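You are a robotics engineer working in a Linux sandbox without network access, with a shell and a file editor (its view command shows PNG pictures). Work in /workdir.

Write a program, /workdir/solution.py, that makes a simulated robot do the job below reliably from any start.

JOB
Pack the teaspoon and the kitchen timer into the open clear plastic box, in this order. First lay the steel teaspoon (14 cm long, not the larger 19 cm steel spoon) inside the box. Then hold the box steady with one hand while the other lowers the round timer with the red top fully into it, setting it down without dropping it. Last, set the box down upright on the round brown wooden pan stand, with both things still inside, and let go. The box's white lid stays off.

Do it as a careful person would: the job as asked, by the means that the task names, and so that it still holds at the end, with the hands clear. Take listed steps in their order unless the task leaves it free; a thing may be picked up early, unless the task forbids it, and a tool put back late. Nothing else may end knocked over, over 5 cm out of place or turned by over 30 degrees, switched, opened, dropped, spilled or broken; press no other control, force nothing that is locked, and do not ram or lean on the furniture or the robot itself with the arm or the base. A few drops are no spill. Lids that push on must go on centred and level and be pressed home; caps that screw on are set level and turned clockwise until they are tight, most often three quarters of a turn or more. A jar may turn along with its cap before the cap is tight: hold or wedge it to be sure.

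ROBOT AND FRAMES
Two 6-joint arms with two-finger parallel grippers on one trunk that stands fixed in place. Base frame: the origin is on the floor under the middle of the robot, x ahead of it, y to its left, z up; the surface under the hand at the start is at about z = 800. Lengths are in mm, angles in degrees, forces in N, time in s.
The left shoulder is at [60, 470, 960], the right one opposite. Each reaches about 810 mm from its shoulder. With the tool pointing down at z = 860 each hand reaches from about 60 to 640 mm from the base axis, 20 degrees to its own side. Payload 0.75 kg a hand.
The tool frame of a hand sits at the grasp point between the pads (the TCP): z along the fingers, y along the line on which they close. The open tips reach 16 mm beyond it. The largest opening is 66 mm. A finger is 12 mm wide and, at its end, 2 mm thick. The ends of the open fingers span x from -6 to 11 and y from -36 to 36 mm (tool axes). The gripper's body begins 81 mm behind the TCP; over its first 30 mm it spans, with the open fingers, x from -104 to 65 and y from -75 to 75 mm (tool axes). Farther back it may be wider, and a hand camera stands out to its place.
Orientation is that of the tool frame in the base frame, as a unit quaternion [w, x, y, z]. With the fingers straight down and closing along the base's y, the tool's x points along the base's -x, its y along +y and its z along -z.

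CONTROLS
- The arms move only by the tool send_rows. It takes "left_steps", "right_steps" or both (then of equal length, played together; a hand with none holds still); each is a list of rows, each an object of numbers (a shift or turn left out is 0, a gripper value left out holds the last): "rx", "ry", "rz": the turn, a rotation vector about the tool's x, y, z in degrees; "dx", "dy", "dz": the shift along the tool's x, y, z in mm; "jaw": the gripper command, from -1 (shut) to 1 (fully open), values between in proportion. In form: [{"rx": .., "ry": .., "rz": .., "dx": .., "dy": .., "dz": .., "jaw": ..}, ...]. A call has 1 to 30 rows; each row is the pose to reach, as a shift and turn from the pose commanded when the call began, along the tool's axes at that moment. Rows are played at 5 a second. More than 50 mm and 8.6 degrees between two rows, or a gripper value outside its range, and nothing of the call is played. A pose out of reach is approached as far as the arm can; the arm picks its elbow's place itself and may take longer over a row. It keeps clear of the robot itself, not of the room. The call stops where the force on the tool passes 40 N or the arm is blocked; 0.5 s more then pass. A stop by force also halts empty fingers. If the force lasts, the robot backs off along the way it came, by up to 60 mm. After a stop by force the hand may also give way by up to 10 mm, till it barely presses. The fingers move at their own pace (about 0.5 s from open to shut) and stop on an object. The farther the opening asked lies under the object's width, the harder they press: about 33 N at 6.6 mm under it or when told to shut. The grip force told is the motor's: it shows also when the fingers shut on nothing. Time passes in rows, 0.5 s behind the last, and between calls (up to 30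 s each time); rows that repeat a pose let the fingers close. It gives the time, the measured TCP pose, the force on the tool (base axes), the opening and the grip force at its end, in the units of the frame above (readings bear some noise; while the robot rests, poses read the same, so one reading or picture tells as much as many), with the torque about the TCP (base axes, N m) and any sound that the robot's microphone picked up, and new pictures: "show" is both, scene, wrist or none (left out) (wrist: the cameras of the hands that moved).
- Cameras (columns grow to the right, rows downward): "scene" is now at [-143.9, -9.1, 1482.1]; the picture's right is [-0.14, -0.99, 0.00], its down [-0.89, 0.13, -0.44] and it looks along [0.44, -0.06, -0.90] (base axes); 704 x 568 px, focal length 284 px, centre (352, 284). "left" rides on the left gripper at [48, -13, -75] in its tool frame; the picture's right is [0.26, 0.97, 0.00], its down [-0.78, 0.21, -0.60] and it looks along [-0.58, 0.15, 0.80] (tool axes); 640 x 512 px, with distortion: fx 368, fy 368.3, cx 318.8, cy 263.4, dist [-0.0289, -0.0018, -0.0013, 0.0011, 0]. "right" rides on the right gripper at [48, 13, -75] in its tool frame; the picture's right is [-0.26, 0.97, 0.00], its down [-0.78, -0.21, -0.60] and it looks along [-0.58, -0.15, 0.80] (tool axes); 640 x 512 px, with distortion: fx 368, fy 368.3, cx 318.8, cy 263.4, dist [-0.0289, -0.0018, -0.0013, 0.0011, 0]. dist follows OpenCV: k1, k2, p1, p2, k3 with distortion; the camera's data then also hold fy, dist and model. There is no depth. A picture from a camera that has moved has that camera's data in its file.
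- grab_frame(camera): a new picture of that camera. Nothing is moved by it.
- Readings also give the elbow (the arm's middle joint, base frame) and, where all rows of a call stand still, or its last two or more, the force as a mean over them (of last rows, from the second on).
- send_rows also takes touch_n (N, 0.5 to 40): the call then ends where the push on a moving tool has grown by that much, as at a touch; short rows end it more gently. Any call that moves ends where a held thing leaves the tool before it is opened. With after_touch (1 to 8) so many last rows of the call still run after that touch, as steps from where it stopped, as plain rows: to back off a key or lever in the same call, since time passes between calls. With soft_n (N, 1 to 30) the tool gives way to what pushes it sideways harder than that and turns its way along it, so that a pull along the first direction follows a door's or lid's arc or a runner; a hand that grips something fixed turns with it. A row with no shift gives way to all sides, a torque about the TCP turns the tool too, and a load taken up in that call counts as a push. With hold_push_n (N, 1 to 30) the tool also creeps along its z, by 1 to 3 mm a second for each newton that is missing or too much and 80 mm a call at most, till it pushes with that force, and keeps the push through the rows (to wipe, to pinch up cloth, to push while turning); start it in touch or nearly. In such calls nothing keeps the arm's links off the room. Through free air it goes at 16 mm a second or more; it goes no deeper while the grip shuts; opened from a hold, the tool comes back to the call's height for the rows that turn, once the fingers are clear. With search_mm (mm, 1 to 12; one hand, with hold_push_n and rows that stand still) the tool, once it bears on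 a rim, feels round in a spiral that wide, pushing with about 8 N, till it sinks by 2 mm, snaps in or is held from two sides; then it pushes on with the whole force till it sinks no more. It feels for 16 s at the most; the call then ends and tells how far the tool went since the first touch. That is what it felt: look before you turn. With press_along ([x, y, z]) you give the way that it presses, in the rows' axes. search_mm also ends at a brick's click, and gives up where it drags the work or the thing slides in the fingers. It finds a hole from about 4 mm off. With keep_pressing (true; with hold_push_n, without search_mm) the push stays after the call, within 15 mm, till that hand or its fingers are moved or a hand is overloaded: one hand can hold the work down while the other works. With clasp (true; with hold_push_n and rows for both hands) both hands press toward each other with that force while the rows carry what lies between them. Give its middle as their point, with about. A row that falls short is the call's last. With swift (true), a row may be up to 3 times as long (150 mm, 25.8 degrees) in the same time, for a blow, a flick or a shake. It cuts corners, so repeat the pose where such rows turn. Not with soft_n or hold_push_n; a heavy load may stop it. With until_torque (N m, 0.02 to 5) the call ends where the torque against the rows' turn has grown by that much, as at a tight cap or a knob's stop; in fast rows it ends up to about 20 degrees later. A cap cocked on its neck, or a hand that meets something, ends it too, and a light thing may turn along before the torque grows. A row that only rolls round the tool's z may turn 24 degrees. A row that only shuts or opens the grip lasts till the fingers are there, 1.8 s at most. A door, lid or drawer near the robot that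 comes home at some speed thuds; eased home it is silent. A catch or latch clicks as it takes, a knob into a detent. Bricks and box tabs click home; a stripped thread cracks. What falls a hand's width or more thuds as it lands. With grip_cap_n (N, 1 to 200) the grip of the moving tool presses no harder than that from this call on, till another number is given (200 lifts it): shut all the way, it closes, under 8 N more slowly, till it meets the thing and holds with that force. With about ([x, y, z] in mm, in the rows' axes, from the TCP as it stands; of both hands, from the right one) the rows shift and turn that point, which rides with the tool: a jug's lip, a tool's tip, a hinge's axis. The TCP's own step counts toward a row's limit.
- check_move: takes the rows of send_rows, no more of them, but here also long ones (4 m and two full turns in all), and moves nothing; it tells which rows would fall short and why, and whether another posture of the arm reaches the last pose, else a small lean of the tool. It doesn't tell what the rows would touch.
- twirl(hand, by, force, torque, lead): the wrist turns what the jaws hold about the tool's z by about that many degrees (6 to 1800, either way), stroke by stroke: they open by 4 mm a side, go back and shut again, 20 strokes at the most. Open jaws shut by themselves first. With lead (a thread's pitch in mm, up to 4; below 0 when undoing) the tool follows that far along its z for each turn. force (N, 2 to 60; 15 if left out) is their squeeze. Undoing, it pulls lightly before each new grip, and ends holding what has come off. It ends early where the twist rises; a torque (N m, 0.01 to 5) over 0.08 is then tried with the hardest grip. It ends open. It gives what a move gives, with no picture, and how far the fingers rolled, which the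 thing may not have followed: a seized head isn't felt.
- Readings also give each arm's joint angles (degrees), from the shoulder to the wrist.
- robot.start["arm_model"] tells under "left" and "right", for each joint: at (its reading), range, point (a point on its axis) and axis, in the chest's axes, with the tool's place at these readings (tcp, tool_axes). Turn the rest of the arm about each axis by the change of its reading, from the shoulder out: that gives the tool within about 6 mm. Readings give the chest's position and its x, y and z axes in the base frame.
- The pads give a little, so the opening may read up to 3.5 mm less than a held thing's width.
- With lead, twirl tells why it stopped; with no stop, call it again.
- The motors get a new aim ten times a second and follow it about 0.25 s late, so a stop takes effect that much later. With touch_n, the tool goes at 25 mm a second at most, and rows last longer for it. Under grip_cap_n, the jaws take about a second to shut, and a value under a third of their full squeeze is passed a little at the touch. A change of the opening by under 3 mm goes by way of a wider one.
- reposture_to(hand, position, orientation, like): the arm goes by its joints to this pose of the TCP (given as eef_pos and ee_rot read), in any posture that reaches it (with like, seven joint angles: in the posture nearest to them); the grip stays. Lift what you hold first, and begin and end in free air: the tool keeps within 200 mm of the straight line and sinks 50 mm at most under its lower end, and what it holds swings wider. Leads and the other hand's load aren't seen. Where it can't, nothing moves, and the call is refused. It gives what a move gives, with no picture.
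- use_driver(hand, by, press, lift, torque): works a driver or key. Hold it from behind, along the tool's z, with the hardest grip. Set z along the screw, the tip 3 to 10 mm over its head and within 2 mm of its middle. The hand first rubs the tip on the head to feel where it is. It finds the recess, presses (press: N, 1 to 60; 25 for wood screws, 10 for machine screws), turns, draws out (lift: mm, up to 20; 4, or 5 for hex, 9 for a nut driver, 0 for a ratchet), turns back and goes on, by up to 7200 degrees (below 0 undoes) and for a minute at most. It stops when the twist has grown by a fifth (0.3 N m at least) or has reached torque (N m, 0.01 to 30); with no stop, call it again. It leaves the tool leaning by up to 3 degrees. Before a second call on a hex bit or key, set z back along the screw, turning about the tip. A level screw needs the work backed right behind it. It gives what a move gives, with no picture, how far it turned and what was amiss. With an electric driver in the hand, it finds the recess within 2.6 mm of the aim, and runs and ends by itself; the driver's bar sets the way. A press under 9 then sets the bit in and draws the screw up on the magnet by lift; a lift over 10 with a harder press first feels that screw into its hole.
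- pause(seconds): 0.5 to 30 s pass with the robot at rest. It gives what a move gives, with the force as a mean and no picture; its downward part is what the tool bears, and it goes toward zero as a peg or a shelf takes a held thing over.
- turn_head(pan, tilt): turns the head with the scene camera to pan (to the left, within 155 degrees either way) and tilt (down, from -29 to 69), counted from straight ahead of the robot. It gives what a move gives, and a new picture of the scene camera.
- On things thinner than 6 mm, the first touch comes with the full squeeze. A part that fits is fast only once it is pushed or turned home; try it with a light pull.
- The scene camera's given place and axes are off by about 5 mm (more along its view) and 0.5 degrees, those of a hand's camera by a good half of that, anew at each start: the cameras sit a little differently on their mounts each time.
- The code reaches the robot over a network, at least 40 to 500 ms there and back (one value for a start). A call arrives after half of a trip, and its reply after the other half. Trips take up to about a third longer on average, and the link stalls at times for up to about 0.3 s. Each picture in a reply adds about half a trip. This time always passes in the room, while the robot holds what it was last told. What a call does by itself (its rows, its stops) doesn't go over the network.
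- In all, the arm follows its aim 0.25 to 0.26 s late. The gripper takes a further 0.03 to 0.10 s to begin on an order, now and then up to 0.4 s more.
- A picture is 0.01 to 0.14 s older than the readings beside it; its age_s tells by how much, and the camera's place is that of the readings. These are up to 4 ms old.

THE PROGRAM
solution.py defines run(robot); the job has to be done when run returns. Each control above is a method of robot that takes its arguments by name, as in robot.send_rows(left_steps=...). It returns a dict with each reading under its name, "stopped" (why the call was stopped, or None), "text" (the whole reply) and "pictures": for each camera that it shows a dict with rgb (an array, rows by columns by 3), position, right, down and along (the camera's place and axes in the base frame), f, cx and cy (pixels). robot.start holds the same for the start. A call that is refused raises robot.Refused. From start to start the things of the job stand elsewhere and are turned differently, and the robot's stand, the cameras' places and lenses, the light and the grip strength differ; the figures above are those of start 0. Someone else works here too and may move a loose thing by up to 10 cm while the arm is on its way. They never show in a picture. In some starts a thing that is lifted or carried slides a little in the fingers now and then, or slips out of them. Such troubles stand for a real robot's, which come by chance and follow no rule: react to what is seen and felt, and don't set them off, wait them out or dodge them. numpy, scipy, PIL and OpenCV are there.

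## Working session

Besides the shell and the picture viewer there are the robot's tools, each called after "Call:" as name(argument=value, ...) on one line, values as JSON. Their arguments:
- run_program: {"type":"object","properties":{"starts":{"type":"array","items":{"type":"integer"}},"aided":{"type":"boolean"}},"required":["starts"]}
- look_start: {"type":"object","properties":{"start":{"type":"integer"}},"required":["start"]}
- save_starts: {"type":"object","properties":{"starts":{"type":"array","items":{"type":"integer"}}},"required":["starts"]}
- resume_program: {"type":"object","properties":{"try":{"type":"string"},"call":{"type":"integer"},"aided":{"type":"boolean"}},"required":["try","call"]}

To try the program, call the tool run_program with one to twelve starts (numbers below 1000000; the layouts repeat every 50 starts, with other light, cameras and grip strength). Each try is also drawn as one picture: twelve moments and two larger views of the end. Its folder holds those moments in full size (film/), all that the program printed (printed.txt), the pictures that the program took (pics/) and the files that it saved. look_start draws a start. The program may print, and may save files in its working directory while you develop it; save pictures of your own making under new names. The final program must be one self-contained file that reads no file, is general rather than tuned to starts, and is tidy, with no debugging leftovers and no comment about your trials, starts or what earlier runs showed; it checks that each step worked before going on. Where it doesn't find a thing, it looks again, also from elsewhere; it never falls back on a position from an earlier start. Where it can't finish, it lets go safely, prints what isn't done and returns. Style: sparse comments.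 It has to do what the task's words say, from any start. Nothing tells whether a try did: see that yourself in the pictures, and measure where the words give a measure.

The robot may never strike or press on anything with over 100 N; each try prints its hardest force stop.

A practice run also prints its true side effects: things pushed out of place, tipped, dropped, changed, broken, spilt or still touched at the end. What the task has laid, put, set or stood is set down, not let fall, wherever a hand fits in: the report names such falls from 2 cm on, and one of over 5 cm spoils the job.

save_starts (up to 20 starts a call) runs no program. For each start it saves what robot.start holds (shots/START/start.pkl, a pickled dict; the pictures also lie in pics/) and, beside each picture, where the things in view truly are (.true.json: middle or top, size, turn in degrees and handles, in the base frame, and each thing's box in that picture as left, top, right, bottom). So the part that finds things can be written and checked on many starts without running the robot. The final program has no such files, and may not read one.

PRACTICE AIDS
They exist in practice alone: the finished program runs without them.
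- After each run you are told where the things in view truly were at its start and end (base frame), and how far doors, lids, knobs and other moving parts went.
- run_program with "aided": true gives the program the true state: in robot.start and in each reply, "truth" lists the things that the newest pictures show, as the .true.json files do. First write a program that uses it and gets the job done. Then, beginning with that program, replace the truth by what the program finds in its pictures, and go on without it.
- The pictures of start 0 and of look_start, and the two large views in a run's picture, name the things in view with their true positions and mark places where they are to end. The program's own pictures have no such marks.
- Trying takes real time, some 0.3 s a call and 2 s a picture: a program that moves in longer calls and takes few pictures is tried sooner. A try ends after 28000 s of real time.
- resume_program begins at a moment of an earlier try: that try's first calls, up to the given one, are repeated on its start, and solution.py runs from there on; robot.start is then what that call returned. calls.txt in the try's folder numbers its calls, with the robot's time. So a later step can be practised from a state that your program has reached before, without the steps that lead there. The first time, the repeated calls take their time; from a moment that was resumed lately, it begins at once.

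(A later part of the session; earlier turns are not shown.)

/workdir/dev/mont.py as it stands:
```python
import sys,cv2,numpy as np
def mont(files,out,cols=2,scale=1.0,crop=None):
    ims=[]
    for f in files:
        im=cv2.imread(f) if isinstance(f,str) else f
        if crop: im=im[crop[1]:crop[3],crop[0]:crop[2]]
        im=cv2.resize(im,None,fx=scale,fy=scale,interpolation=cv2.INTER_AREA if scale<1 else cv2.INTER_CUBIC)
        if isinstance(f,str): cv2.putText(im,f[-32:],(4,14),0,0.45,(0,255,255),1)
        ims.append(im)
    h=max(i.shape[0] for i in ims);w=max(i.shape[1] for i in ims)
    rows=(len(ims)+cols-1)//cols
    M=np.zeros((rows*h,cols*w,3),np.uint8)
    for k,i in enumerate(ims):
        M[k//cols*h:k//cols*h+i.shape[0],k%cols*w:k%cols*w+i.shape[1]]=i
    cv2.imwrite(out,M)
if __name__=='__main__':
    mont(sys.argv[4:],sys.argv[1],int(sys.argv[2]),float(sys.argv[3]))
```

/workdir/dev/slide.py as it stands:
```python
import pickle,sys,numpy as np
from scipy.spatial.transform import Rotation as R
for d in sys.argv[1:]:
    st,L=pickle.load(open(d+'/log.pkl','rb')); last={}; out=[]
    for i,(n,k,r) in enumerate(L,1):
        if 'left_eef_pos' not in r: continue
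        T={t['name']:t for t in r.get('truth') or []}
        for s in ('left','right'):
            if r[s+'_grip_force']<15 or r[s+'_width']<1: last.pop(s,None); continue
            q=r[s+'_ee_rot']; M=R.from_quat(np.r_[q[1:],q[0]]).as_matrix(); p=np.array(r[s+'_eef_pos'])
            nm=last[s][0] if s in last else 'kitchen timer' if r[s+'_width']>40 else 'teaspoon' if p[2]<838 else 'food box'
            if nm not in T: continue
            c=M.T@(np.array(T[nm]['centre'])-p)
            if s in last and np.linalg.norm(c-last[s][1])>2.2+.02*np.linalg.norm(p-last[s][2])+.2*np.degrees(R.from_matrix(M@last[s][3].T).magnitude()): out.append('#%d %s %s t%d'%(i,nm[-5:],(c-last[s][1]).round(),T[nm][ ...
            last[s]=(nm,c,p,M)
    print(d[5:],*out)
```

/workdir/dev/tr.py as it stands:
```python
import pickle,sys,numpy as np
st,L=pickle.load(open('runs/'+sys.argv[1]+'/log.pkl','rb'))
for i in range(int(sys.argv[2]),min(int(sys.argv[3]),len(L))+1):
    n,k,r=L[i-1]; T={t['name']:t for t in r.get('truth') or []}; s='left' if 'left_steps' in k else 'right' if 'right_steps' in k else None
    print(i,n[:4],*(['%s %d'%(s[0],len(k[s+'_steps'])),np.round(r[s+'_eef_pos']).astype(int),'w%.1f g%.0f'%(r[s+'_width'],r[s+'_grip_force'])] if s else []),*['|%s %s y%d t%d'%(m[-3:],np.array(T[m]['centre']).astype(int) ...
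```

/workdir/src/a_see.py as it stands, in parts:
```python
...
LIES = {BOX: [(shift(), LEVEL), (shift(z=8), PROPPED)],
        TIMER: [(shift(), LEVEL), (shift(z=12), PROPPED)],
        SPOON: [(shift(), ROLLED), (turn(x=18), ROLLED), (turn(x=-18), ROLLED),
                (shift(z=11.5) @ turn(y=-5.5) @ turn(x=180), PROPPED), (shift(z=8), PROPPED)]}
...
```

Call:
run_program(starts=[18,20,21,22,23,24,25,35], aided=true)

```text
start 18: the program ran to its end; ended at 253 s after 129 calls; force stops 0; side effects: none; picture: runs/016_start18/film.png
truly, at the start (base frame, mm): teaspoon middle [483.0, 95.0, 807.0], turned 129.0 degrees; food box middle [389.0, -126.0, 830.0], turned -9.0 degrees; kitchen timer middle [500.0, -323.0, 817.0], turned -24.0 degrees; wooden pan stand middle [442.0, 304.0, 807.0], turned -73.0 degrees; banana slice middle [602.0, 47.0, 818.0], turned 30.0 degrees; banana slice middle [592.0, 13.0, 818.0], turned -84.0 degrees; black grape middle [587.0, 220.0, 812.0], turned -111.0 degrees; banana slice middle [602.0, 47.0, 809.0], turned 21.0 degrees; banana slice middle [593.0, 11.0, 809.0], turned -76.0 degrees; green grape middle [599.0, 198.0, 812.0], turned 82.0 degrees; green grape middle [582.0, 243.0, 812.0], turned -24.0 degrees; black grape middle [616.0, 182.0, 812.0], turned 69.0 degrees; banana slice middle [596.0, -32.0, 818.0], turned -41.0 degrees; banana slice middle [596.0, -31.0, 809.0], turned -35.0 degrees; orange segment middle [615.0, 213.0, 812.0], turned 141.0 degrees; dial middle [500.0, -323.0, 848.0], turned to 0.0 degrees (shut 0.0, open 355.0)
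truly, at the end (base frame, mm): teaspoon middle [430.0, 303.0, 824.0], turned 70.0 degrees; food box middle [432.0, 301.0, 843.0], turned -98.0 degrees; kitchen timer middle [431.0, 274.0, 840.0], turned -32.0 degrees; wooden pan stand middle [442.0, 304.0, 806.0], turned -73.0 degrees; dial middle [433.0, 268.0, 870.0], turned to 0.0 degrees (shut 0.0, open 355.0); lid middle [400.0, 499.0, 813.0], turned -90.0 degrees; green grape middle [582.0, 243.0, 812.0], turned -24.0 degrees; left burner knob middle [579.0, -547.0, 856.0], turned to 0.0 degrees (shut 0.0, open 140.0); black grape middle [587.0, 220.0, 812.0], turned -111.0 degrees; orange segment middle [604.0, 262.0, 811.0], turned 95.0 degrees; green grape middle [599.0, 198.0, 812.0], turned 82.0 degrees; green grape middle [640.0, 309.0, 812.0], turned -23.0 degrees; apple wedge middle [634.0, 276.0, 813.0], turned -82.0 degrees; orange segment middle [615.0, 213.0, 812.0], turned 141.0 degrees; round cake mould middle [645.0, -235.0, 829.0], turned -90.0 degrees; black grape middle [616.0, 182.0, 812.0], turned 69.0 degrees
truly, parts that move: dial turns from 0 (shut) to 355 (open) degrees: 0 at the start, 0 to 0 on the way, 0 at the end; kitchen scale tare button slides from 0 (shut) to 2 (open) mm: -0 at the start, -0 to -0 on the way, -0 at the end; left burner knob turns from 0 (shut) to 140 (open) degrees: 0 at the start, 0 to 0 on the way, 0 at the end; top drawer slides from 0 (shut) to 665 (open) mm: 0 at the start, 0 to 0 on the way, 0 at the end
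The box stands on the pan stand with the teaspoon and the timer in it.

start 20: the program ran to its end; ended at 213 s after 125 calls; force stops 0; side effects: none; picture: runs/016_start20/film.png
truly, at the start (base frame, mm): teaspoon middle [266.0, 42.0, 807.0], turned -95.0 degrees; food box middle [390.0, 40.0, 830.0], turned 49.0 degrees; kitchen timer middle [373.0, -158.0, 817.0], turned 121.0 degrees; wooden pan stand middle [413.0, 233.0, 807.0], turned -4.0 degrees; dial middle [373.0, -158.0, 848.0], turned to 0.0 degrees (shut 0.0, open 355.0); black grape middle [537.0, 270.0, 812.0], turned -111.0 degrees; green grape middle [532.0, 293.0, 812.0], turned -24.0 degrees; green grape middle [549.0, 248.0, 812.0], turned 82.0 degrees; black grape middle [566.0, 232.0, 812.0], turned 69.0 degrees; banana slice middle [552.0, 97.0, 818.0], turned 30.0 degrees; orange segment middle [565.0, 263.0, 812.0], turned 141.0 degrees; orange segment middle [554.0, 312.0, 811.0], turned 95.0 degrees; banana slice middle [552.0, 97.0, 809.0], turned 21.0 degrees; banana slice middle [542.0, 63.0, 818.0], turned -84.0 degrees; green grape middle [589.0, 278.0, 812.0], turned -51.0 degrees; banana slice middle [546.0, 18.0, 818.0], turned -41.0 degrees
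truly, at the end (base frame, mm): teaspoon middle [407.0, 237.0, 824.0], turned 75.0 degrees; food box middle [410.0, 236.0, 843.0], turned 85.0 degrees; kitchen timer middle [411.0, 211.0, 840.0], turned 114.0 degrees; wooden pan stand middle [413.0, 233.0, 806.0], turned -4.0 degrees; dial middle [414.0, 205.0, 870.0], turned to 0.0 degrees (shut 0.0, open 355.0); lid middle [350.0, 549.0, 813.0], turned -90.0 degrees; green grape middle [532.0, 293.0, 812.0], turned -24.0 degrees; left burner knob middle [529.0, -497.0, 856.0], turned to 0.0 degrees (shut 0.0, open 140.0); black grape middle [537.0, 270.0, 812.0], turned -111.0 degrees; orange segment middle [554.0, 312.0, 811.0], turned 95.0 degrees; green grape middle [549.0, 248.0, 812.0], turned 82.0 degrees; orange segment middle [565.0, 263.0, 812.0], turned 141.0 degrees; apple wedge middle [584.0, 326.0, 813.0], turned -82.0 degrees; black grape middle [566.0, 232.0, 812.0], turned 69.0 degrees; green grape middle [589.0, 278.0, 812.0], turned -51.0 degrees; steel plate of wedges and grapes middle [605.0, 290.0, 809.0], turned -90.0 degrees
truly, parts that move: dial turns from 0 (shut) to 355 (open) degrees: 0 at the start, 0 to 0.1 on the way, 0 at the end; left burner knob turns from 0 (shut) to 140 (open) degrees: 0 at the start, 0 to 0 on the way, 0 at the end
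The box stands on the pan stand with the teaspoon and the timer in it.

start 21: the program ran to its end; ended at 178 s after 101 calls; force stops 0; side effects: none; picture: runs/016_start21/film.png
truly, at the start (base frame, mm): teaspoon middle [312.0, 121.0, 807.0], turned 47.0 degrees; food box middle [299.0, -76.0, 830.0], turned -84.0 degrees; kitchen timer middle [372.0, -253.0, 817.0], turned -81.0 degrees; wooden pan stand middle [397.0, 356.0, 807.0], turned 82.0 degrees; dial middle [372.0, -253.0, 848.0], turned to 0.0 degrees (shut 0.0, open 355.0); banana slice middle [542.0, 63.0, 818.0], turned -84.0 degrees; banana slice middle [552.0, 97.0, 818.0], turned 30.0 degrees; banana slice middle [543.0, 61.0, 809.0], turned -76.0 degrees; banana slice middle [552.0, 97.0, 809.0], turned 21.0 degrees; banana slice middle [546.0, 18.0, 818.0], turned -41.0 degrees; banana slice middle [546.0, 19.0, 809.0], turned -35.0 degrees; green grape middle [549.0, 248.0, 812.0], turned 82.0 degrees; black grape middle [537.0, 270.0, 812.0], turned -111.0 degrees; black grape middle [566.0, 232.0, 812.0], turned 69.0 degrees; banana slice middle [577.0, 43.0, 816.0], turned -34.0 degrees; green grape middle [532.0, 293.0, 812.0], turned -24.0 degrees
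truly, at the end (base frame, mm): teaspoon middle [401.0, 360.0, 824.0], turned 83.0 degrees; food box middle [403.0, 359.0, 843.0], turned -85.0 degrees; kitchen timer middle [408.0, 337.0, 841.0], turned -76.0 degrees; wooden pan stand middle [397.0, 356.0, 806.0], turned 82.0 degrees; dial middle [413.0, 331.0, 870.0], turned to 0.3 degrees (shut 0.0, open 355.0); lid middle [350.0, 549.0, 813.0], turned -90.0 degrees; left burner knob middle [529.0, -497.0, 856.0], turned to 0.0 degrees (shut 0.0, open 140.0); green grape middle [532.0, 293.0, 812.0], turned -24.0 degrees; black grape middle [537.0, 270.0, 812.0], turned -111.0 degrees; orange segment middle [554.0, 312.0, 811.0], turned 95.0 degrees; green grape middle [549.0, 248.0, 812.0], turned 82.0 degrees; orange segment middle [565.0, 263.0, 812.0], turned 141.0 degrees; apple wedge middle [584.0, 326.0, 813.0], turned -82.0 degrees; green grape middle [590.0, 359.0, 812.0], turned -23.0 degrees; black grape middle [566.0, 232.0, 812.0], turned 69.0 degrees; green grape middle [589.0, 278.0, 812.0], turned -51.0 degrees
truly, parts that move: dial turns from 0 (shut) to 355 (open) degrees: 0 at the start, 0 to 0.4 on the way, 0.3 at the end; kitchen scale tare button slides from 0 (shut) to 2 (open) mm: -0 at the start, -0 to -0 on the way, -0 at the end; left burner knob turns from 0 (shut) to 140 (open) degrees: 0 at the start, 0 to 0 on the way, 0 at the end; top drawer slides from 0 (shut) to 665 (open) mm: 0 at the start, 0 to 0 on the way, 0 at the end
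The box stands on the pan stand with the teaspoon and the timer in it.

start 22: the program ran to its end; ended at 237 s after 134 calls; force stops 0; side effects: none; picture: runs/016_start22/film.png
truly, at the start (base frame, mm): teaspoon middle [276.0, 53.0, 807.0], turned -137.0 degrees; food box middle [409.0, -82.0, 830.0], turned -91.0 degrees; kitchen timer middle [379.0, -215.0, 817.0], turned 102.0 degrees; wooden pan stand middle [373.0, 217.0, 807.0], turned -97.0 degrees; dial middle [379.0, -215.0, 848.0], turned to 0.0 degrees (shut 0.0, open 355.0); banana slice middle [546.0, -82.0, 818.0], turned -41.0 degrees; round cake mould middle [595.0, -285.0, 829.0], turned -90.0 degrees; banana slice middle [542.0, -37.0, 818.0], turned -84.0 degrees; spoilt banana slice middle [584.0, -110.0, 809.0], turned 96.0 degrees; banana slice middle [543.0, -39.0, 809.0], turned -76.0 degrees; mango cube middle [604.0, -87.0, 825.0], turned -153.0 degrees; banana slice middle [577.0, -57.0, 816.0], turned -34.0 degrees; banana slice middle [573.0, -55.0, 808.0], turned -27.0 degrees; mango cube middle [604.0, -89.0, 812.0], turned -151.0 degrees; mango cube middle [632.0, -109.0, 827.0], turned -113.0 degrees; mango cube middle [608.0, -60.0, 826.0], turned 87.0 degrees
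truly, at the end (base frame, mm): teaspoon middle [364.0, 219.0, 824.0], turned 77.0 degrees; food box middle [368.0, 218.0, 843.0], turned -94.0 degrees; kitchen timer middle [368.0, 193.0, 840.0], turned 95.0 degrees; wooden pan stand middle [373.0, 217.0, 806.0], turned -97.0 degrees; lid middle [350.0, 449.0, 813.0], turned -90.0 degrees; dial middle [372.0, 187.0, 870.0], turned to 0.4 degrees (shut 0.0, open 355.0); orange segment middle [554.0, 212.0, 811.0], turned 95.0 degrees; round cake mould middle [595.0, -285.0, 829.0], turned -90.0 degrees; black grape middle [537.0, 170.0, 812.0], turned -111.0 degrees; apple wedge middle [584.0, 226.0, 813.0], turned -82.0 degrees; orange segment middle [565.0, 163.0, 812.0], turned 141.0 degrees; kitchen scale middle [620.0, 470.0, 809.0], turned -90.0 degrees; steel plate of wedges and grapes middle [605.0, 190.0, 809.0], turned -90.0 degrees; apple wedge middle [629.0, 223.0, 812.0], turned -74.0 degrees; banana slice middle [546.0, -82.0, 818.0], turned -41.0 degrees; spoilt banana slice middle [584.0, -110.0, 809.0], turned 96.0 degrees
truly, parts that move: dial turns from 0 (shut) to 355 (open) degrees: 0 at the start, 0 to 0.4 on the way, 0.4 at the end; left burner knob turns from 0 (shut) to 140 (open) degrees: 0 at the start, 0 to 0 on the way, 0 at the end; kitchen scale tare button slides from 0 (shut) to 2 (open) mm: -0 at the start, -0 to -0 on the way, -0 at the end; top drawer slides from 0 (shut) to 665 (open) mm: 0 at the start, 0 to 0 on the way, 0 at the end
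The box stands on the pan stand with the teaspoon and the timer in it.

start 23: the program ran to its end; ended at 237 s after 141 calls; force stops 0; side effects: none; picture: runs/016_start23/film.png
truly, at the start (base frame, mm): teaspoon middle [375.0, -7.0, 807.0], turned -10.0 degrees; food box middle [442.0, -126.0, 830.0], turned 25.0 degrees; kitchen timer middle [400.0, -318.0, 817.0], turned 55.0 degrees; wooden pan stand middle [380.0, 261.0, 807.0], turned -180.0 degrees; dial middle [400.0, -318.0, 848.0], turned to 0.0 degrees (shut 0.0, open 355.0); banana slice middle [596.0, -82.0, 818.0], turned -41.0 degrees; round cake mould middle [645.0, -285.0, 829.0], turned -90.0 degrees; banana slice middle [592.0, -37.0, 818.0], turned -84.0 degrees; banana slice middle [602.0, -3.0, 818.0], turned 30.0 degrees; black grape middle [587.0, 170.0, 812.0], turned -111.0 degrees; banana slice middle [602.0, -3.0, 809.0], turned 21.0 degrees; spoilt banana slice middle [634.0, -110.0, 809.0], turned 96.0 degrees; green grape middle [599.0, 148.0, 812.0], turned 82.0 degrees; green grape middle [582.0, 193.0, 812.0], turned -24.0 degrees; mango cube middle [654.0, -87.0, 825.0], turned -153.0 degrees; black grape middle [616.0, 132.0, 812.0], turned 69.0 degrees
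truly, at the end (base frame, mm): teaspoon middle [385.0, 258.0, 824.0], turned 72.0 degrees; food box middle [386.0, 256.0, 843.0], turned 84.0 degrees; kitchen timer middle [387.0, 232.0, 841.0], turned 56.0 degrees; wooden pan stand middle [380.0, 261.0, 806.0], turned -180.0 degrees; dial middle [390.0, 226.0, 870.0], turned to -0.0 degrees (shut 0.0, open 355.0); lid middle [400.0, 449.0, 813.0], turned -90.0 degrees; orange segment middle [604.0, 212.0, 811.0], turned 95.0 degrees; apple wedge middle [634.0, 226.0, 813.0], turned -82.0 degrees; round cake mould middle [645.0, -285.0, 829.0], turned -90.0 degrees; orange segment middle [615.0, 163.0, 812.0], turned 141.0 degrees; left burner knob middle [579.0, -597.0, 856.0], turned to 0.0 degrees (shut 0.0, open 140.0); steel plate of wedges and grapes middle [655.0, 190.0, 809.0], turned -90.0 degrees; kitchen scale middle [670.0, 470.0, 809.0], turned -90.0 degrees; apple wedge middle [679.0, 223.0, 812.0], turned -74.0 degrees; banana slice middle [596.0, -82.0, 818.0], turned -41.0 degrees; orange segment middle [656.0, 136.0, 811.0], turned 41.0 degrees
truly, parts that move: dial turns from 0 (shut) to 355 (open) degrees: 0 at the start, 0 to 0.1 on the way, -0 at the end; left burner knob turns from 0 (shut) to 140 (open) degrees: 0 at the start, 0 to 0 on the way, 0 at the end; top drawer slides from 0 (shut) to 665 (open) mm: 0 at the start, 0 to 0 on the way, 0 at the end
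Trying again: the box is not where it was.
Trying again: the box is not where it was.
The box stands on the pan stand with the teaspoon and the timer in it.

start 24: the program ran to its end; ended at 193 s after 126 calls; force stops 0; side effects: none; picture: runs/016_start24/film.png
truly, at the start (base frame, mm): teaspoon middle [271.0, 158.0, 807.0], turned 11.0 degrees; food box middle [383.0, 46.0, 830.0], turned 164.0 degrees; kitchen timer middle [412.0, -150.0, 817.0], turned -49.0 degrees; wooden pan stand middle [372.0, 322.0, 807.0], turned -83.0 degrees; dial middle [412.0, -150.0, 848.0], turned to 0.0 degrees (shut 0.0, open 355.0); banana slice middle [546.0, 18.0, 818.0], turned -41.0 degrees; banana slice middle [546.0, 19.0, 809.0], turned -35.0 degrees; banana slice middle [542.0, 63.0, 818.0], turned -84.0 degrees; banana slice middle [543.0, 61.0, 809.0], turned -76.0 degrees; banana slice middle [552.0, 97.0, 818.0], turned 30.0 degrees; banana slice middle [577.0, 43.0, 816.0], turned -34.0 degrees; banana slice middle [552.0, 97.0, 809.0], turned 21.0 degrees; banana slice middle [573.0, 45.0, 808.0], turned -27.0 degrees; spoilt banana slice middle [584.0, -10.0, 809.0], turned 96.0 degrees; mango cube middle [604.0, 13.0, 825.0], turned -153.0 degrees; mango cube middle [608.0, 40.0, 826.0], turned 87.0 degrees
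truly, at the end (base frame, mm): teaspoon middle [366.0, 324.0, 824.0], turned 72.0 degrees; food box middle [366.0, 322.0, 843.0], turned 83.0 degrees; kitchen timer middle [367.0, 297.0, 841.0], turned -51.0 degrees; wooden pan stand middle [372.0, 322.0, 806.0], turned -83.0 degrees; dial middle [370.0, 291.0, 870.0], turned to -0.0 degrees (shut 0.0, open 355.0); lid middle [350.0, 549.0, 813.0], turned -90.0 degrees; green grape middle [532.0, 293.0, 812.0], turned -24.0 degrees; left burner knob middle [529.0, -497.0, 856.0], turned to 0.0 degrees (shut 0.0, open 140.0); black grape middle [537.0, 270.0, 812.0], turned -111.0 degrees; orange segment middle [554.0, 312.0, 811.0], turned 95.0 degrees; green grape middle [549.0, 248.0, 812.0], turned 82.0 degrees; orange segment middle [565.0, 263.0, 812.0], turned 141.0 degrees; apple wedge middle [584.0, 326.0, 813.0], turned -82.0 degrees; green grape middle [590.0, 359.0, 812.0], turned -23.0 degrees; black grape middle [566.0, 232.0, 812.0], turned 69.0 degrees; green grape middle [589.0, 278.0, 812.0], turned -51.0 degrees
truly, parts that move: dial turns from 0 (shut) to 355 (open) degrees: 0 at the start, 0 to 0.1 on the way, -0 at the end; left burner knob turns from 0 (shut) to 140 (open) degrees: 0 at the start, 0 to 0 on the way, 0 at the end; top drawer slides from 0 (shut) to 665 (open) mm: 0 at the start, 0 to 0 on the way, 0 at the end
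The box stands on the pan stand with the teaspoon and the timer in it.

start 25: the program ran to its end; ended at 164 s after 99 calls; force stops 0; side effects: none; picture: runs/016_start25/film.png
truly, at the start (base frame, mm): teaspoon middle [404.0, 31.0, 807.0], turned 84.0 degrees; food box middle [284.0, -46.0, 830.0], turned -95.0 degrees; kitchen timer middle [318.0, -290.0, 817.0], turned 43.0 degrees; wooden pan stand middle [363.0, 219.0, 807.0], turned -31.0 degrees; dial middle [318.0, -290.0, 848.0], turned to 0.0 degrees (shut 0.0, open 355.0); round cake mould middle [595.0, -235.0, 829.0], turned -90.0 degrees; banana slice middle [546.0, -32.0, 818.0], turned -41.0 degrees; banana slice middle [546.0, -31.0, 809.0], turned -35.0 degrees; spoilt banana slice middle [584.0, -60.0, 809.0], turned 96.0 degrees; mango cube middle [604.0, -37.0, 825.0], turned -153.0 degrees; mango cube middle [632.0, -59.0, 827.0], turned -113.0 degrees; banana slice middle [542.0, 13.0, 818.0], turned -84.0 degrees; mango cube middle [604.0, -39.0, 812.0], turned -151.0 degrees; banana slice middle [577.0, -7.0, 816.0], turned -34.0 degrees; banana slice middle [543.0, 11.0, 809.0], turned -76.0 degrees; banana slice middle [573.0, -5.0, 808.0], turned -27.0 degrees
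truly, at the end (base frame, mm): teaspoon middle [351.0, 220.0, 824.0], turned 75.0 degrees; food box middle [355.0, 219.0, 843.0], turned -96.0 degrees; kitchen timer middle [353.0, 193.0, 840.0], turned 41.0 degrees; wooden pan stand middle [363.0, 219.0, 806.0], turned -31.0 degrees; dial middle [357.0, 187.0, 870.0], turned to 0.0 degrees (shut 0.0, open 355.0); lid middle [350.0, 499.0, 813.0], turned -90.0 degrees; green grape middle [532.0, 243.0, 812.0], turned -24.0 degrees; orange segment middle [554.0, 261.0, 811.0], turned 95.0 degrees; black grape middle [537.0, 220.0, 812.0], turned -111.0 degrees; left burner knob middle [529.0, -547.0, 856.0], turned to 0.0 degrees (shut 0.0, open 140.0); green grape middle [549.0, 198.0, 812.0], turned 82.0 degrees; apple wedge middle [585.0, 275.0, 813.0], turned -82.0 degrees; orange segment middle [565.0, 213.0, 812.0], turned 141.0 degrees; round cake mould middle [595.0, -235.0, 829.0], turned -90.0 degrees; steel plate of wedges and grapes middle [605.0, 240.0, 809.0], turned -90.0 degrees; apple wedge middle [629.0, 272.0, 812.0], turned -74.0 degrees
truly, parts that move: dial turns from 0 (shut) to 355 (open) degrees: 0 at the start, 0 to 0.2 on the way, 0 at the end; left burner knob turns from 0 (shut) to 140 (open) degrees: 0 at the start, 0 to 0 on the way, 0 at the end; top drawer slides from 0 (shut) to 665 (open) mm: 0 at the start, 0 to 0 on the way, 0 at the end
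The box stands on the pan stand with the teaspoon and the timer in it.

start 35: the program ran to its end; ended at 262 s after 137 calls; force stops 0; side effects: none; picture: runs/016_start35/film.png
truly, at the start (base frame, mm): teaspoon middle [447.0, 78.0, 807.0], turned -1.0 degrees; food box middle [392.0, -47.0, 830.0], turned -87.0 degrees; kitchen timer middle [496.0, -194.0, 817.0], turned -78.0 degrees; wooden pan stand middle [433.0, 290.0, 807.0], turned -123.0 degrees; dial middle [496.0, -194.0, 848.0], turned to 0.0 degrees (shut 0.0, open 355.0); banana slice middle [596.0, -32.0, 818.0], turned -41.0 degrees; black grape middle [587.0, 220.0, 812.0], turned -111.0 degrees; banana slice middle [596.0, -31.0, 809.0], turned -35.0 degrees; green grape middle [582.0, 243.0, 812.0], turned -24.0 degrees; banana slice middle [602.0, 47.0, 818.0], turned 30.0 degrees; green grape middle [599.0, 198.0, 812.0], turned 82.0 degrees; banana slice middle [592.0, 13.0, 818.0], turned -84.0 degrees; banana slice middle [602.0, 46.0, 809.0], turned 21.0 degrees; banana slice middle [593.0, 11.0, 809.0], turned -76.0 degrees; black grape middle [616.0, 182.0, 812.0], turned 69.0 degrees; orange segment middle [615.0, 213.0, 812.0], turned 141.0 degrees
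truly, at the end (base frame, mm): teaspoon middle [428.0, 288.0, 824.0], turned 73.0 degrees; food box middle [429.0, 286.0, 843.0], turned -96.0 degrees; kitchen timer middle [429.0, 262.0, 841.0], turned -83.0 degrees; wooden pan stand middle [433.0, 290.0, 806.0], turned -123.0 degrees; dial middle [432.0, 255.0, 870.0], turned to 0.0 degrees (shut 0.0, open 355.0); lid middle [400.0, 499.0, 813.0], turned -90.0 degrees; left burner knob middle [579.0, -547.0, 856.0], turned to 0.0 degrees (shut 0.0, open 140.0); green grape middle [582.0, 243.0, 812.0], turned -24.0 degrees; black grape middle [587.0, 220.0, 812.0], turned -111.0 degrees; orange segment middle [604.0, 261.0, 811.0], turned 95.0 degrees; green grape middle [599.0, 198.0, 812.0], turned 82.0 degrees; apple wedge middle [635.0, 275.0, 813.0], turned -82.0 degrees; orange segment middle [615.0, 213.0, 812.0], turned 141.0 degrees; round cake mould middle [645.0, -235.0, 829.0], turned -90.0 degrees; steel plate of wedges and grapes middle [655.0, 240.0, 809.0], turned -90.0 degrees; apple wedge middle [679.0, 272.0, 812.0], turned -74.0 degrees
truly, parts that move: dial turns from 0 (shut) to 355 (open) degrees: 0 at the start, 0 to 0.1 on the way, 0 at the end; left burner knob turns from 0 (shut) to 140 (open) degrees: 0 at the start, 0 to 0 on the way, 0 at the end; kitchen scale tare button slides from 0 (shut) to 2 (open) mm: -0 at the start, -0 to -0 on the way, -0 at the end; top drawer slides from 0 (shut) to 665 (open) mm: 0 at the start, 0 to 0 on the way, 0 at the end
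The box stands on the pan stand with the teaspoon and the timer in it.
```

```bash
cd /workdir
grep -B2 -A1 SETBACK runs/016_start23/log.txt | cut -c1-170; python3 dev/slide.py runs/016_* | cut -c1-200; for d in runs/016_*; do echo ${d:9}; awk '/== deliver/{f=1} f' $d/log.txt | grep -E " box m| P$|timer m" | sed 's/  */ /g; s/ l move to .*err/ err/' | cut -c1-70 | tr '\n' ' '; echo; done | cut -c1-520
```

```text
  v005 #26 box m0.07 s0.45 f0.00 d [-32.6  14.   -0.   -0.   -0.   -6. ] cam [ 0.1  0.1  0.1  0.1 -0.   0.1]
  v006 #26 box m0.06 s0.45 f-0.00 d [-20.2   8.8   0.1  -0.1   0.6  -7.7] cam [ 0.   0.3  0.   0.  -0.   0.1]
SETBACK the box is not where it was
TRUTH #26  | d box [352, -133, 830] y25 t0 | spoon [499, -177, 940] y17 t87 | timer [400, -318, 817] y55 t0 0.0
--
  #77 l move to [376.  -8. 893.] err [-0.5 -0.7 -1.5] 
  v022 #78 box m0.09 s0.57 f0.07 d [-6.1  7.7  0.3  1.2  1.1 -0.5] cam [-2.4  1.1  0.3  0.7  1.2 -0.7]
SETBACK the box is not where it was
TRUTH #78  | d box [336, -16, 830] y85 t0 | spoon [334, -15, 811] y72 t13 | timer [400, -318, 817] y55 t0 0.0
016_start18
016_start20
016_start21
016_start22
016_start23 #124 d box [-2. -8.  1.] t5 #127 d box [ 9.  8. -4.] t5 #133 d box [ 1.  2. -2.] t4
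016_start24
016_start25
016_start35
start18
 v026 #112 box m1.00 s0.02 f0.02 d [ 3.6 3.9 -4.7 7.6 -0.5 -0.7]  v027 #116 box m0.98 s0.03 f0.03 d [-0.9 3.1 -1.1 0.9 -0. -1.7]  v028 #117 box m0.99 s0.86 f0.85 d [ 2.1 8.3 0.1 0.2 -2.3 2.2]  v030 #119 box m0.98 s0.03 f0.03 d [ 0.2 5. 0.5 5.6 0.3 -0.5]  v031 #120 box m0.92 s0.84 f0.77 d [-0.4 -4.6 0.1 -4.2 -2.5 3.5]  #121 err [-0.3 -1.5 4.9] P  #122 err [ 0.2 -1.8 4.9] P  v033 #129 box m0.97 s1.00 f0.98 d [-6.1 -1.4 0. 0. -0. 1.2]  v034 #129 timer m0.70 s1.00 f0.52 d [ -0.8 -34.4 -0. 0. 0. 3.9] 
start20
 v025 #113 box m0.93 s0.03 f0.00 d [-1.7 4.1 1.2 1. 2.1 0.9]  v026 #116 box m1.00 s0.02 f0.02 d [-0.3 -4.2 -0.3 0.8 -0.1 -0.1]  v027 #117 box m0.96 s0.86 f0.86 d [ 1.8 3.4 -0. -0.2 -1. 2.7]  #118 err [1. 1.3 0.4] P  v029 #125 box m0.96 s1.00 f1.00 d [ 0.2 3.9 -0. -0. -0. 2.8]  v030 #125 timer m0.66 s1.00 f0.51 d [ 0.5 -30.6 -0. -0. 0. 1.6] 
start21
 v027 #88 box m0.98 s0.01 f0.00 d [-0.6 -3.6 1.9 -0.2 0.7 -0.8]  v028 #92 box m0.95 s0.02 f-0.00 d [-0. 4.4 0.1 0.2 -0.4 -0.2]  v029 #93 box m0.99 s0.83 f0.83 d [ 5.9 4.5 0.2 0.9 0.1 -0.5]  #94 err [2.2 1. 2.8] P  v031 #101 box m0.97 s0.93 f0.88 d [ 9.7 5.4 0. 0. -0. -0.6]  v032 #101 timer m0.66 s1.00 f0.52 d [ 6.1 -29.8 -0. 0. 0. 1.6] 
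start22
 v025 #121 box m0.89 s0.05 f-0.00 d [ 1. 5.7 -0.1 0.6 -1.4 -1.4]  v026 #124 box m1.00 s0.04 f0.04 d [-0.1 -4.8 -0. -0.2 0.1 -0. ]  v027 #125 box m0.98 s0.83 f0.83 d [ 0.8 -0.7 -0.4 -0.5 -0.8 -1.3]  #126 err [0.7 0.6 4.6] P  #127 err [-0.5 1. 2.9] P  v029 #134 box m0.94 s1.00 f1.00 d [-2.8 1.3 -0.1 -0. -0. -0.7]  v030 #134 timer m0.62 s1.00 f0.38 d [ 3.4 -31.1 -0. -0. 0. 0.6] 
start23
 v036 #125 box m0.98 s0.02 f0.02 d [ 1.4 2. 2.3 0.1 -0. 1.4]  v037 #128 box m0.98 s0.02 f0.02 d [ 0.6 0.2 -0.2 0.7 -0.7 -0.1]  v038 #129 box m0.72 s0.71 f0.43 d [ 0.6 -29.3 -0.4 1.5 3. -4.3]  v040 #131 box m0.90 s0.02 f0.00 d [ 0.4 0.4 0.3 0.3 -0.7 -0.3]  v041 #132 box m0.66 s0.79 f0.41 d [ 0.9 -0.9 -0.3 1.9 1. -2.8]  #133 err [ 3.2 -0.7 8. ] P  #134 err [ 3. -1.4 8. ] P  v043 #141 box m0.67 s1.00 f0.52 d [ 8. -2.9 -0.1 -0. 0. -1.1]  v044 #141 timer m0.70 s1.00 f0.55 d [ -0.1 -30.8 -0. -0. 0. 1.4] 
start24
 v026 #111 box m1.00 s0.02 f0.02 d [ 0.1 0.1 0.9 0.3 3.2 -0.8]  v027 #114 box m1.00 s0.02 f0.02 d [ 0.1 0.3 -0.2 0.3 -0.1 0. ]  v028 #115 box m0.98 s0.81 f0.79 d [-1. -3. -0.6 -2.4 -0.9 -1.7]  v030 #117 box m1.00 s0.03 f0.03 d [ 0. -0. 0. -0. -0.2 0. ]  v031 #118 box m0.96 s0.84 f0.76 d [-0.5 -0.5 -0.5 -3.4 -0.4 -2.3]  #119 err [-1.3 1.7 1.3] P  v033 #126 box m0.92 s0.80 f0.71 d [-2.1 2.7 -0.1 -0. -0. -0.2]  v034 #126 timer m0.70 s1.00 f0.52 d [ -0.1 -32.5 -0. 0. 0. 1.9] 
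start25
 v026 #87 box m1.00 s0.04 f0.04 d [-2.8 3.4 -0.2 -0.1 0.5 -3.5]  v027 #90 box m1.00 s0.04 f0.04 d [ 0.3 0.7 0. 1. -0.5 -0.7]  v028 #91 box m0.94 s0.82 f0.82 d [-1.1 0.1 -0.1 -1. -1. 0.3]  #92 err [-1.4 -0.3 0.2] P  v030 #99 box m0.95 s1.00 f1.00 d [-4.7 1.1 -0. -0. -0. 1.1]  v031 #99 timer m0.69 s1.00 f0.48 d [ -0.3 -32. -0. -0. 0. 1.5] 
start35
 v031 #125 box m1.00 s0.02 f0.02 d [ 0.2 -1.3 1.6 0.1 1.1 2.1]  v032 #128 box m0.94 s0.03 f0.00 d [ 0.5 3.3 -0.1 0.2 -0.6 0.3]  v033 #129 box m1.00 s0.86 f0.86 d [-0.7 -3.1 -0.4 -1.1 0.6 -1.6]  #130 err [-1. 0.4 0.7] P  v035 #137 box m0.96 s1.00 f1.00 d [-1.4 -2.1 -0.1 -0. 0. -1. ]  v036 #137 timer m0.69 s1.00 f0.47 d [ 0.9 -31.2 -0. 0. 0. -0. ] 
```

```bash
cd /workdir; sed -n 5,48p runs/016_start23/log.txt | grep -v "timer m\|stand m" | cut -c1-150; python3 dev/mont.py /tmp/a.png 3 0.7 runs/016_start23/v00{3,4,5}_* runs/016_start23/v0{22,36,38}_*
```

```text
== survey #9
  places box [ 429. -126.  800.] 23 timer [ 392. -316.  800.] 0 teaspoon [363. -10. 800.] -10 pan stand [369. 252. 800.] 0 edge 259.0
TRUTH #10  | d box [442, -126, 830] y25 t0 | spoon [375, -7, 807] y-10 t0 | timer [400, -318, 817] y55 t0 0.0
== take_spoon #10 right
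  #12 r move to [406. -13. 900.] err [ 1.9 -0.4 -1.4] 
  v002 #13 teaspoon m0.85 s1.00 f0.87 d [ 6.6  9.2 -0.  -2.8  0.5 -0.7] cam [-1.2  1.   0.9  0.6  0.6  0. ]
  #14 r move to [375.  -2. 874.] err [ 0.6 -2.3 -2.3] 
  #15 r move to [375.  -2. 822.] err [0.6 0.6 3.3] 
  v003 #16 teaspoon m0.94 s0.54 f0.36 d [ 2.6 -4.2 -0.  -0.3  0.   0.2] cam [ 0.5 -0.7  1.1 -0.7 -0.5  0.5]
  #18 trim err [-1.  -0.5]
  #19 r move to [377.  -6. 802.] err [-0.1  3.4  4.3] P
  #20 r move to [377.  -6. 802.] err [0.  2.9 2.8] P
TRUTH #20    before | d box [352, -133, 830] y25 t0 | spoon [375, -7, 807] y-10 t0 | timer [400, -318, 817] y55 t0 0.0
TRUTH #21 r jaw 0 w 1.6 | d box [352, -133, 830] y25 t0 | spoon [375, -8, 811] y-7 t88 | timer [400, -318, 817] y55 t0 0.0
  #22 r move to [378.  -4. 827.] err [1.8 2.6 2.4] 
  v004 #23 teaspoon m0.30 s0.54 f0.07 d [ 3.4 -0.5  2.6 -0.8 13.8 -0.6]
== lay_spoon #23 right
  #24 r move to [380.  -1. 890.] err [0.4 0.6 1.3] 
  #25 r move to [ 499. -171.  930.] err [ 1.7 -0.2  3.6] 
  v005 #26 box m0.07 s0.45 f0.00 d [-32.6  14.   -0.   -0.   -0.   -6. ] cam [ 0.1  0.1  0.1  0.1 -0.   0.1]
  v006 #26 box m0.06 s0.45 f-0.00 d [-20.2   8.8   0.1  -0.1   0.6  -7.7] cam [ 0.   0.3  0.   0.  -0.   0.1]
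SETBACK the box is not where it was
TRUTH #26  | d box [352, -133, 830] y25 t0 | spoon [499, -177, 940] y17 t87 | timer [400, -318, 817] y55 t0 0.0
== survey #28
  #30 r move to [ 310. -350.  890.] err [-4.6 -0.5 -2.3] 
  places box [ 341. -133.  800.] 23 timer [ 392. -317.  800.] 0 teaspoon [363. -10. 800.] -10 pan stand [369. 252. 800.] 0 edge 259.0
TRUTH #31  | d box [352, -133, 830] y25 t0 | spoon [312, -349, 895] y172 t86 | timer [400, -318, 817] y55 t0 0.0
== lay_spoon #31 right
  #33 r move to [ 411. -179.  930.] err [-0.4  1.4  3. ] 
  v009 #34 box m1.00 s0.46 f0.46 d [  3.6 -10.8   0.    0.    0.    1.8] cam [-0.4 -2.2 -1.3 -0.9 -0.5  0.3]
  v010 #35 teaspoon m0.40 s0.56 f0.07 d [ -4.6  -0.5   2.3   6.2 -11.7  -1.7]
  #36 r move to [ 354. -129.  887.] err [ 0.3 -1.2 -1.3] 
  v011 #37 teaspoon m0.42 s0.58 f0.10 d [-8.5 -1.1 -1.9  6.5 -8.6 -1.5]
  v012 #37 box m1.00 s0.00 f0.00 d [-0.9  1.1  0.   0.   0.   0.2] cam [-0.6  0.4 -1.2  0.2  0.2  0.3]
  #38 r move to [ 354. -128.  870.] err [ 0.3 -0.2  0.3] 
  #38 trim err [ 0.3 -0.2]
  #39 r move to [ 354. -128.  831.] err [-0.3 -0.8 -0.6] 
  #39 trim err [-0.3 -0.8]
  #40 r move to [ 354. -128.  809.] err [-1.2 -1.  -0.1] P
TRUTH #40    before | d box [352, -133, 830] y25 t0 | spoon [352, -133, 818] y19 t88 | timer [400, -318, 817] y55 t0 0.0
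TRUTH #41 r jaw 13 w 12.7 | d box [352, -133, 830] y25 t0 | spoon [352, -131, 811] y12 t13 | timer [400, -318, 817] y55 t0 0.0
```

View /tmp/a.png

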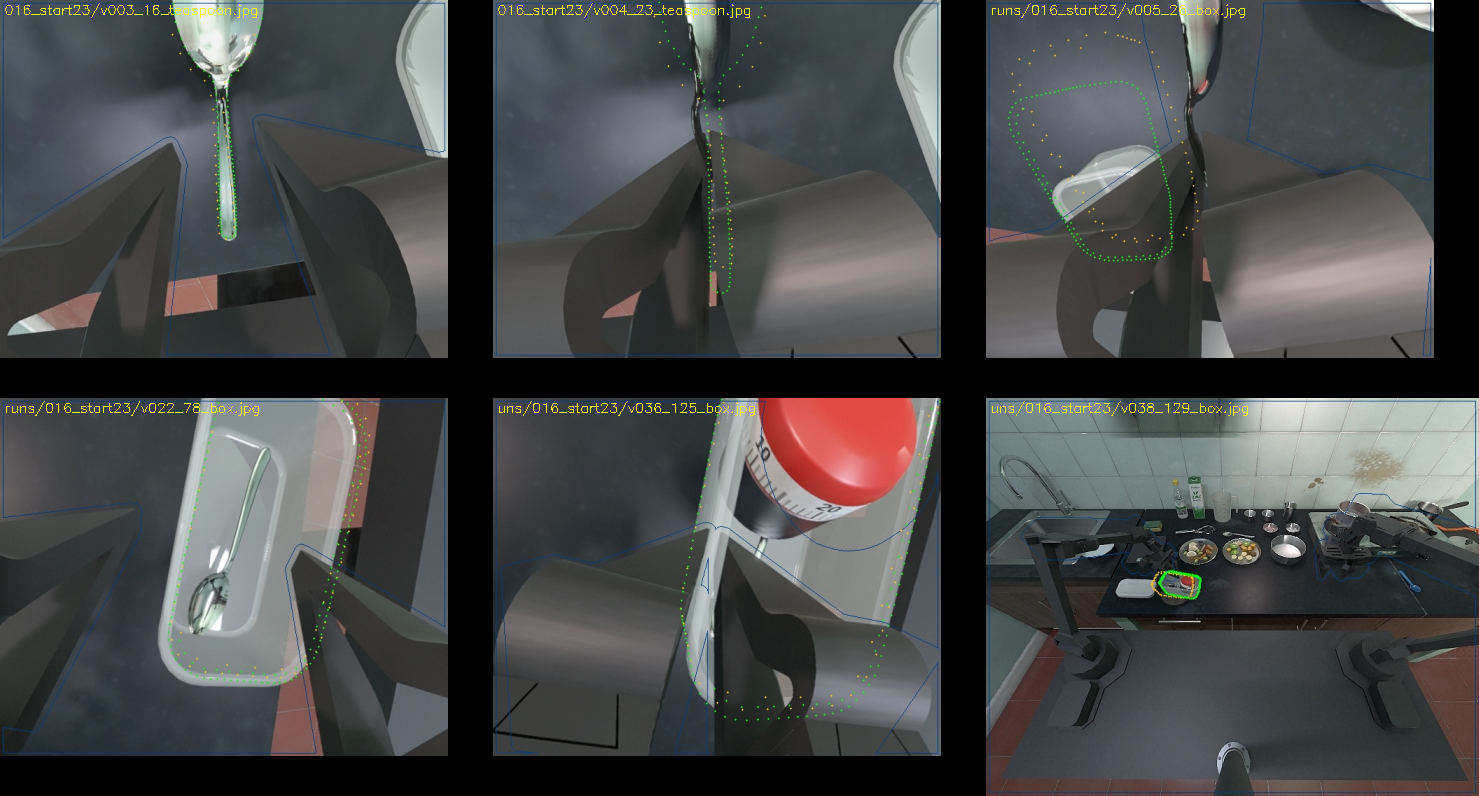

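```bash
cd /workdir; awk '/== take_box #7/{f=1} f' runs/016_start23/log.txt | grep -v "stand m\|before\|trim" | cut -c1-150 | head -24; awk '/== deliver/{f=1} f' runs/016_start23/log.txt | cut -c1-150 | head -20; python3 dev/mont.py /tmp/a.png 3 0.7 runs/016_start23/v0{20,21,25,26,27,28}_*
```

```text
== take_box #74 left
  #75 l move to [367. -21. 925.] err [ 0.9  3.1 -4.4] 
  v020 #76 box m0.70 s0.58 f0.50 d [ 3.8 -1.8  0.  -0.  -0.   0.8] cam [ -2.7   4.2 -15.6   3.2   1.7  -0.2]
  v021 #76 box m1.00 s0.56 f0.56 d [  8.6 -12.5   1.9  -6.9   1.2   0.9] cam [-1.1  2.2 -7.9  1.6  0.  -0.5]
  #77 l move to [376.  -8. 893.] err [-0.5 -0.7 -1.5] 
  v022 #78 box m0.09 s0.57 f0.07 d [-6.1  7.7  0.3  1.2  1.1 -0.5] cam [-2.4  1.1  0.3  0.7  1.2 -0.7]
SETBACK the box is not where it was
TRUTH #78  | d box [336, -16, 830] y85 t0 | spoon [334, -15, 811] y72 t13 | timer [400, -318, 817] y55 t0 0.0
== survey #80
  #81 l move to [310. 350. 990.] err [ 2.5 -1.1  0.2] 
  v023 #82 timer m1.00 s1.00 f1.00 d [ 2.8 -1.  -0.   0.   0.  -2.2]
  places box [327. -19. 800.] 83 timer [ 392. -316.  800.] 0 teaspoon [363. -10. 800.] -10 pan stand [369. 252. 800.] 0 edge 259.0
TRUTH #82  | d box [336, -16, 830] y85 t0 | spoon [334, -15, 811] y72 t13 | timer [400, -318, 817] y55 t0 0.0
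== take_box #82 left
  #83 l move to [375. -33. 925.] err [ 3.1  3.7 -4.2] 
  v025 #84 box m0.74 s1.00 f0.54 d [-0.9 20.6  0.  -0.   0.  -0.4] cam [-2.   4.9 -7.4  3.7  0.2 -0.4]
  v026 #84 box m0.99 s1.00 f0.98 d [ 1.1  2.1  0.3 -6.5 -0.   0.6] cam [-0.5  0.6 -1.1  0.5  0.1 -0.1]
  #85 l move to [376.  -6. 891.] err [-2.7  0.3 -2.6] 
  v027 #86 box m1.00 s0.52 f0.52 d [ 0.2 19.  -0.3  3.  -1.2 -1.9] cam [-7.7  2.   0.3  2.4 -1.2 -3.8]
TRUTH #87 l jaw 26 w 26.0 | d box [336, -16, 830] y85 t0 | spoon [334, -15, 811] y72 t13 | timer [400, -318, 817] y55 t0 0.0
  #88 l move to [376.  10. 850.] err [ 0.1 -0.6  1.2] 
TRUTH #94 l jaw 0 w 4.2 | d box [337, -16, 830] y85 t0 | spoon [336, -15, 811] y72 t13 | timer [400, -318, 817] y55 t0 0.0
== lower_timer #94
  #95 r move to [276. -58. 925.] err [-2.6 -3.2 -1.5] 
== deliver #122
  v035 #123 pan stand m1.00 s0.72 f0.72 d [ 0.4 -0.1 -0.  -0.   0.   1.1]
  #124 l move to [378.   8. 883.] err [ 0.7  0.2 -5. ] 
  v036 #125 box m0.98 s0.02 f0.02 d [ 1.4  2.   2.3  0.1 -0.   1.4]
  #126 l move to [377.   5. 874.] err [0.4 0.3 1. ] 
  #127 l move to [418. 256. 872.] err [-0.8 -0.7 -5.7] 
  v037 #128 box m0.98 s0.02 f0.02 d [ 0.6  0.2 -0.2  0.7 -0.7 -0.1]
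  v038 #129 box m0.72 s0.71 f0.43 d [  0.6 -29.3  -0.4   1.5   3.   -4.3]
  v039 #129 pan stand m1.00 s0.26 f0.26 d [ 0.6 -0.3  0.   0.  -0.   1.7]
  #130 l move to [417. 286. 871.] err [-0.7  0.5  0.4] 
  v040 #131 box m0.90 s0.02 f0.00 d [ 0.4  0.4  0.3  0.3 -0.7 -0.3]
  v041 #132 box m0.66 s0.79 f0.41 d [ 0.9 -0.9 -0.3  1.9  1.  -2.8]
  v042 #132 pan stand m1.00 s0.19 f0.19 d [ 0.4 -0.2 -0.  -0.  -0.  -0.3]
  #133 l move to [417. 286. 850.] err [ 3.2 -0.7  8. ] P
  #134 l move to [417. 286. 850.] err [ 3.  -1.4  8. ] P
TRUTH #134    before | d box [386, 256, 846] y84 t4 | spoon [384, 258, 827] y73 t10 | timer [386, 233, 843] y56 t16 -0.0
TRUTH #138 l jaw 24 w 24.2 | d box [386, 256, 843] y84 t0 | spoon [385, 258, 824] y72 t6 | timer [387, 232, 841] y56 t14 -0.0
  #139 l move to [418. 284. 895.] err [ 2.6 -1.7  5. ] 
== check_result #139
  #140 l move to [310. 350. 990.] err [-0.9  0.   2.2] 
```

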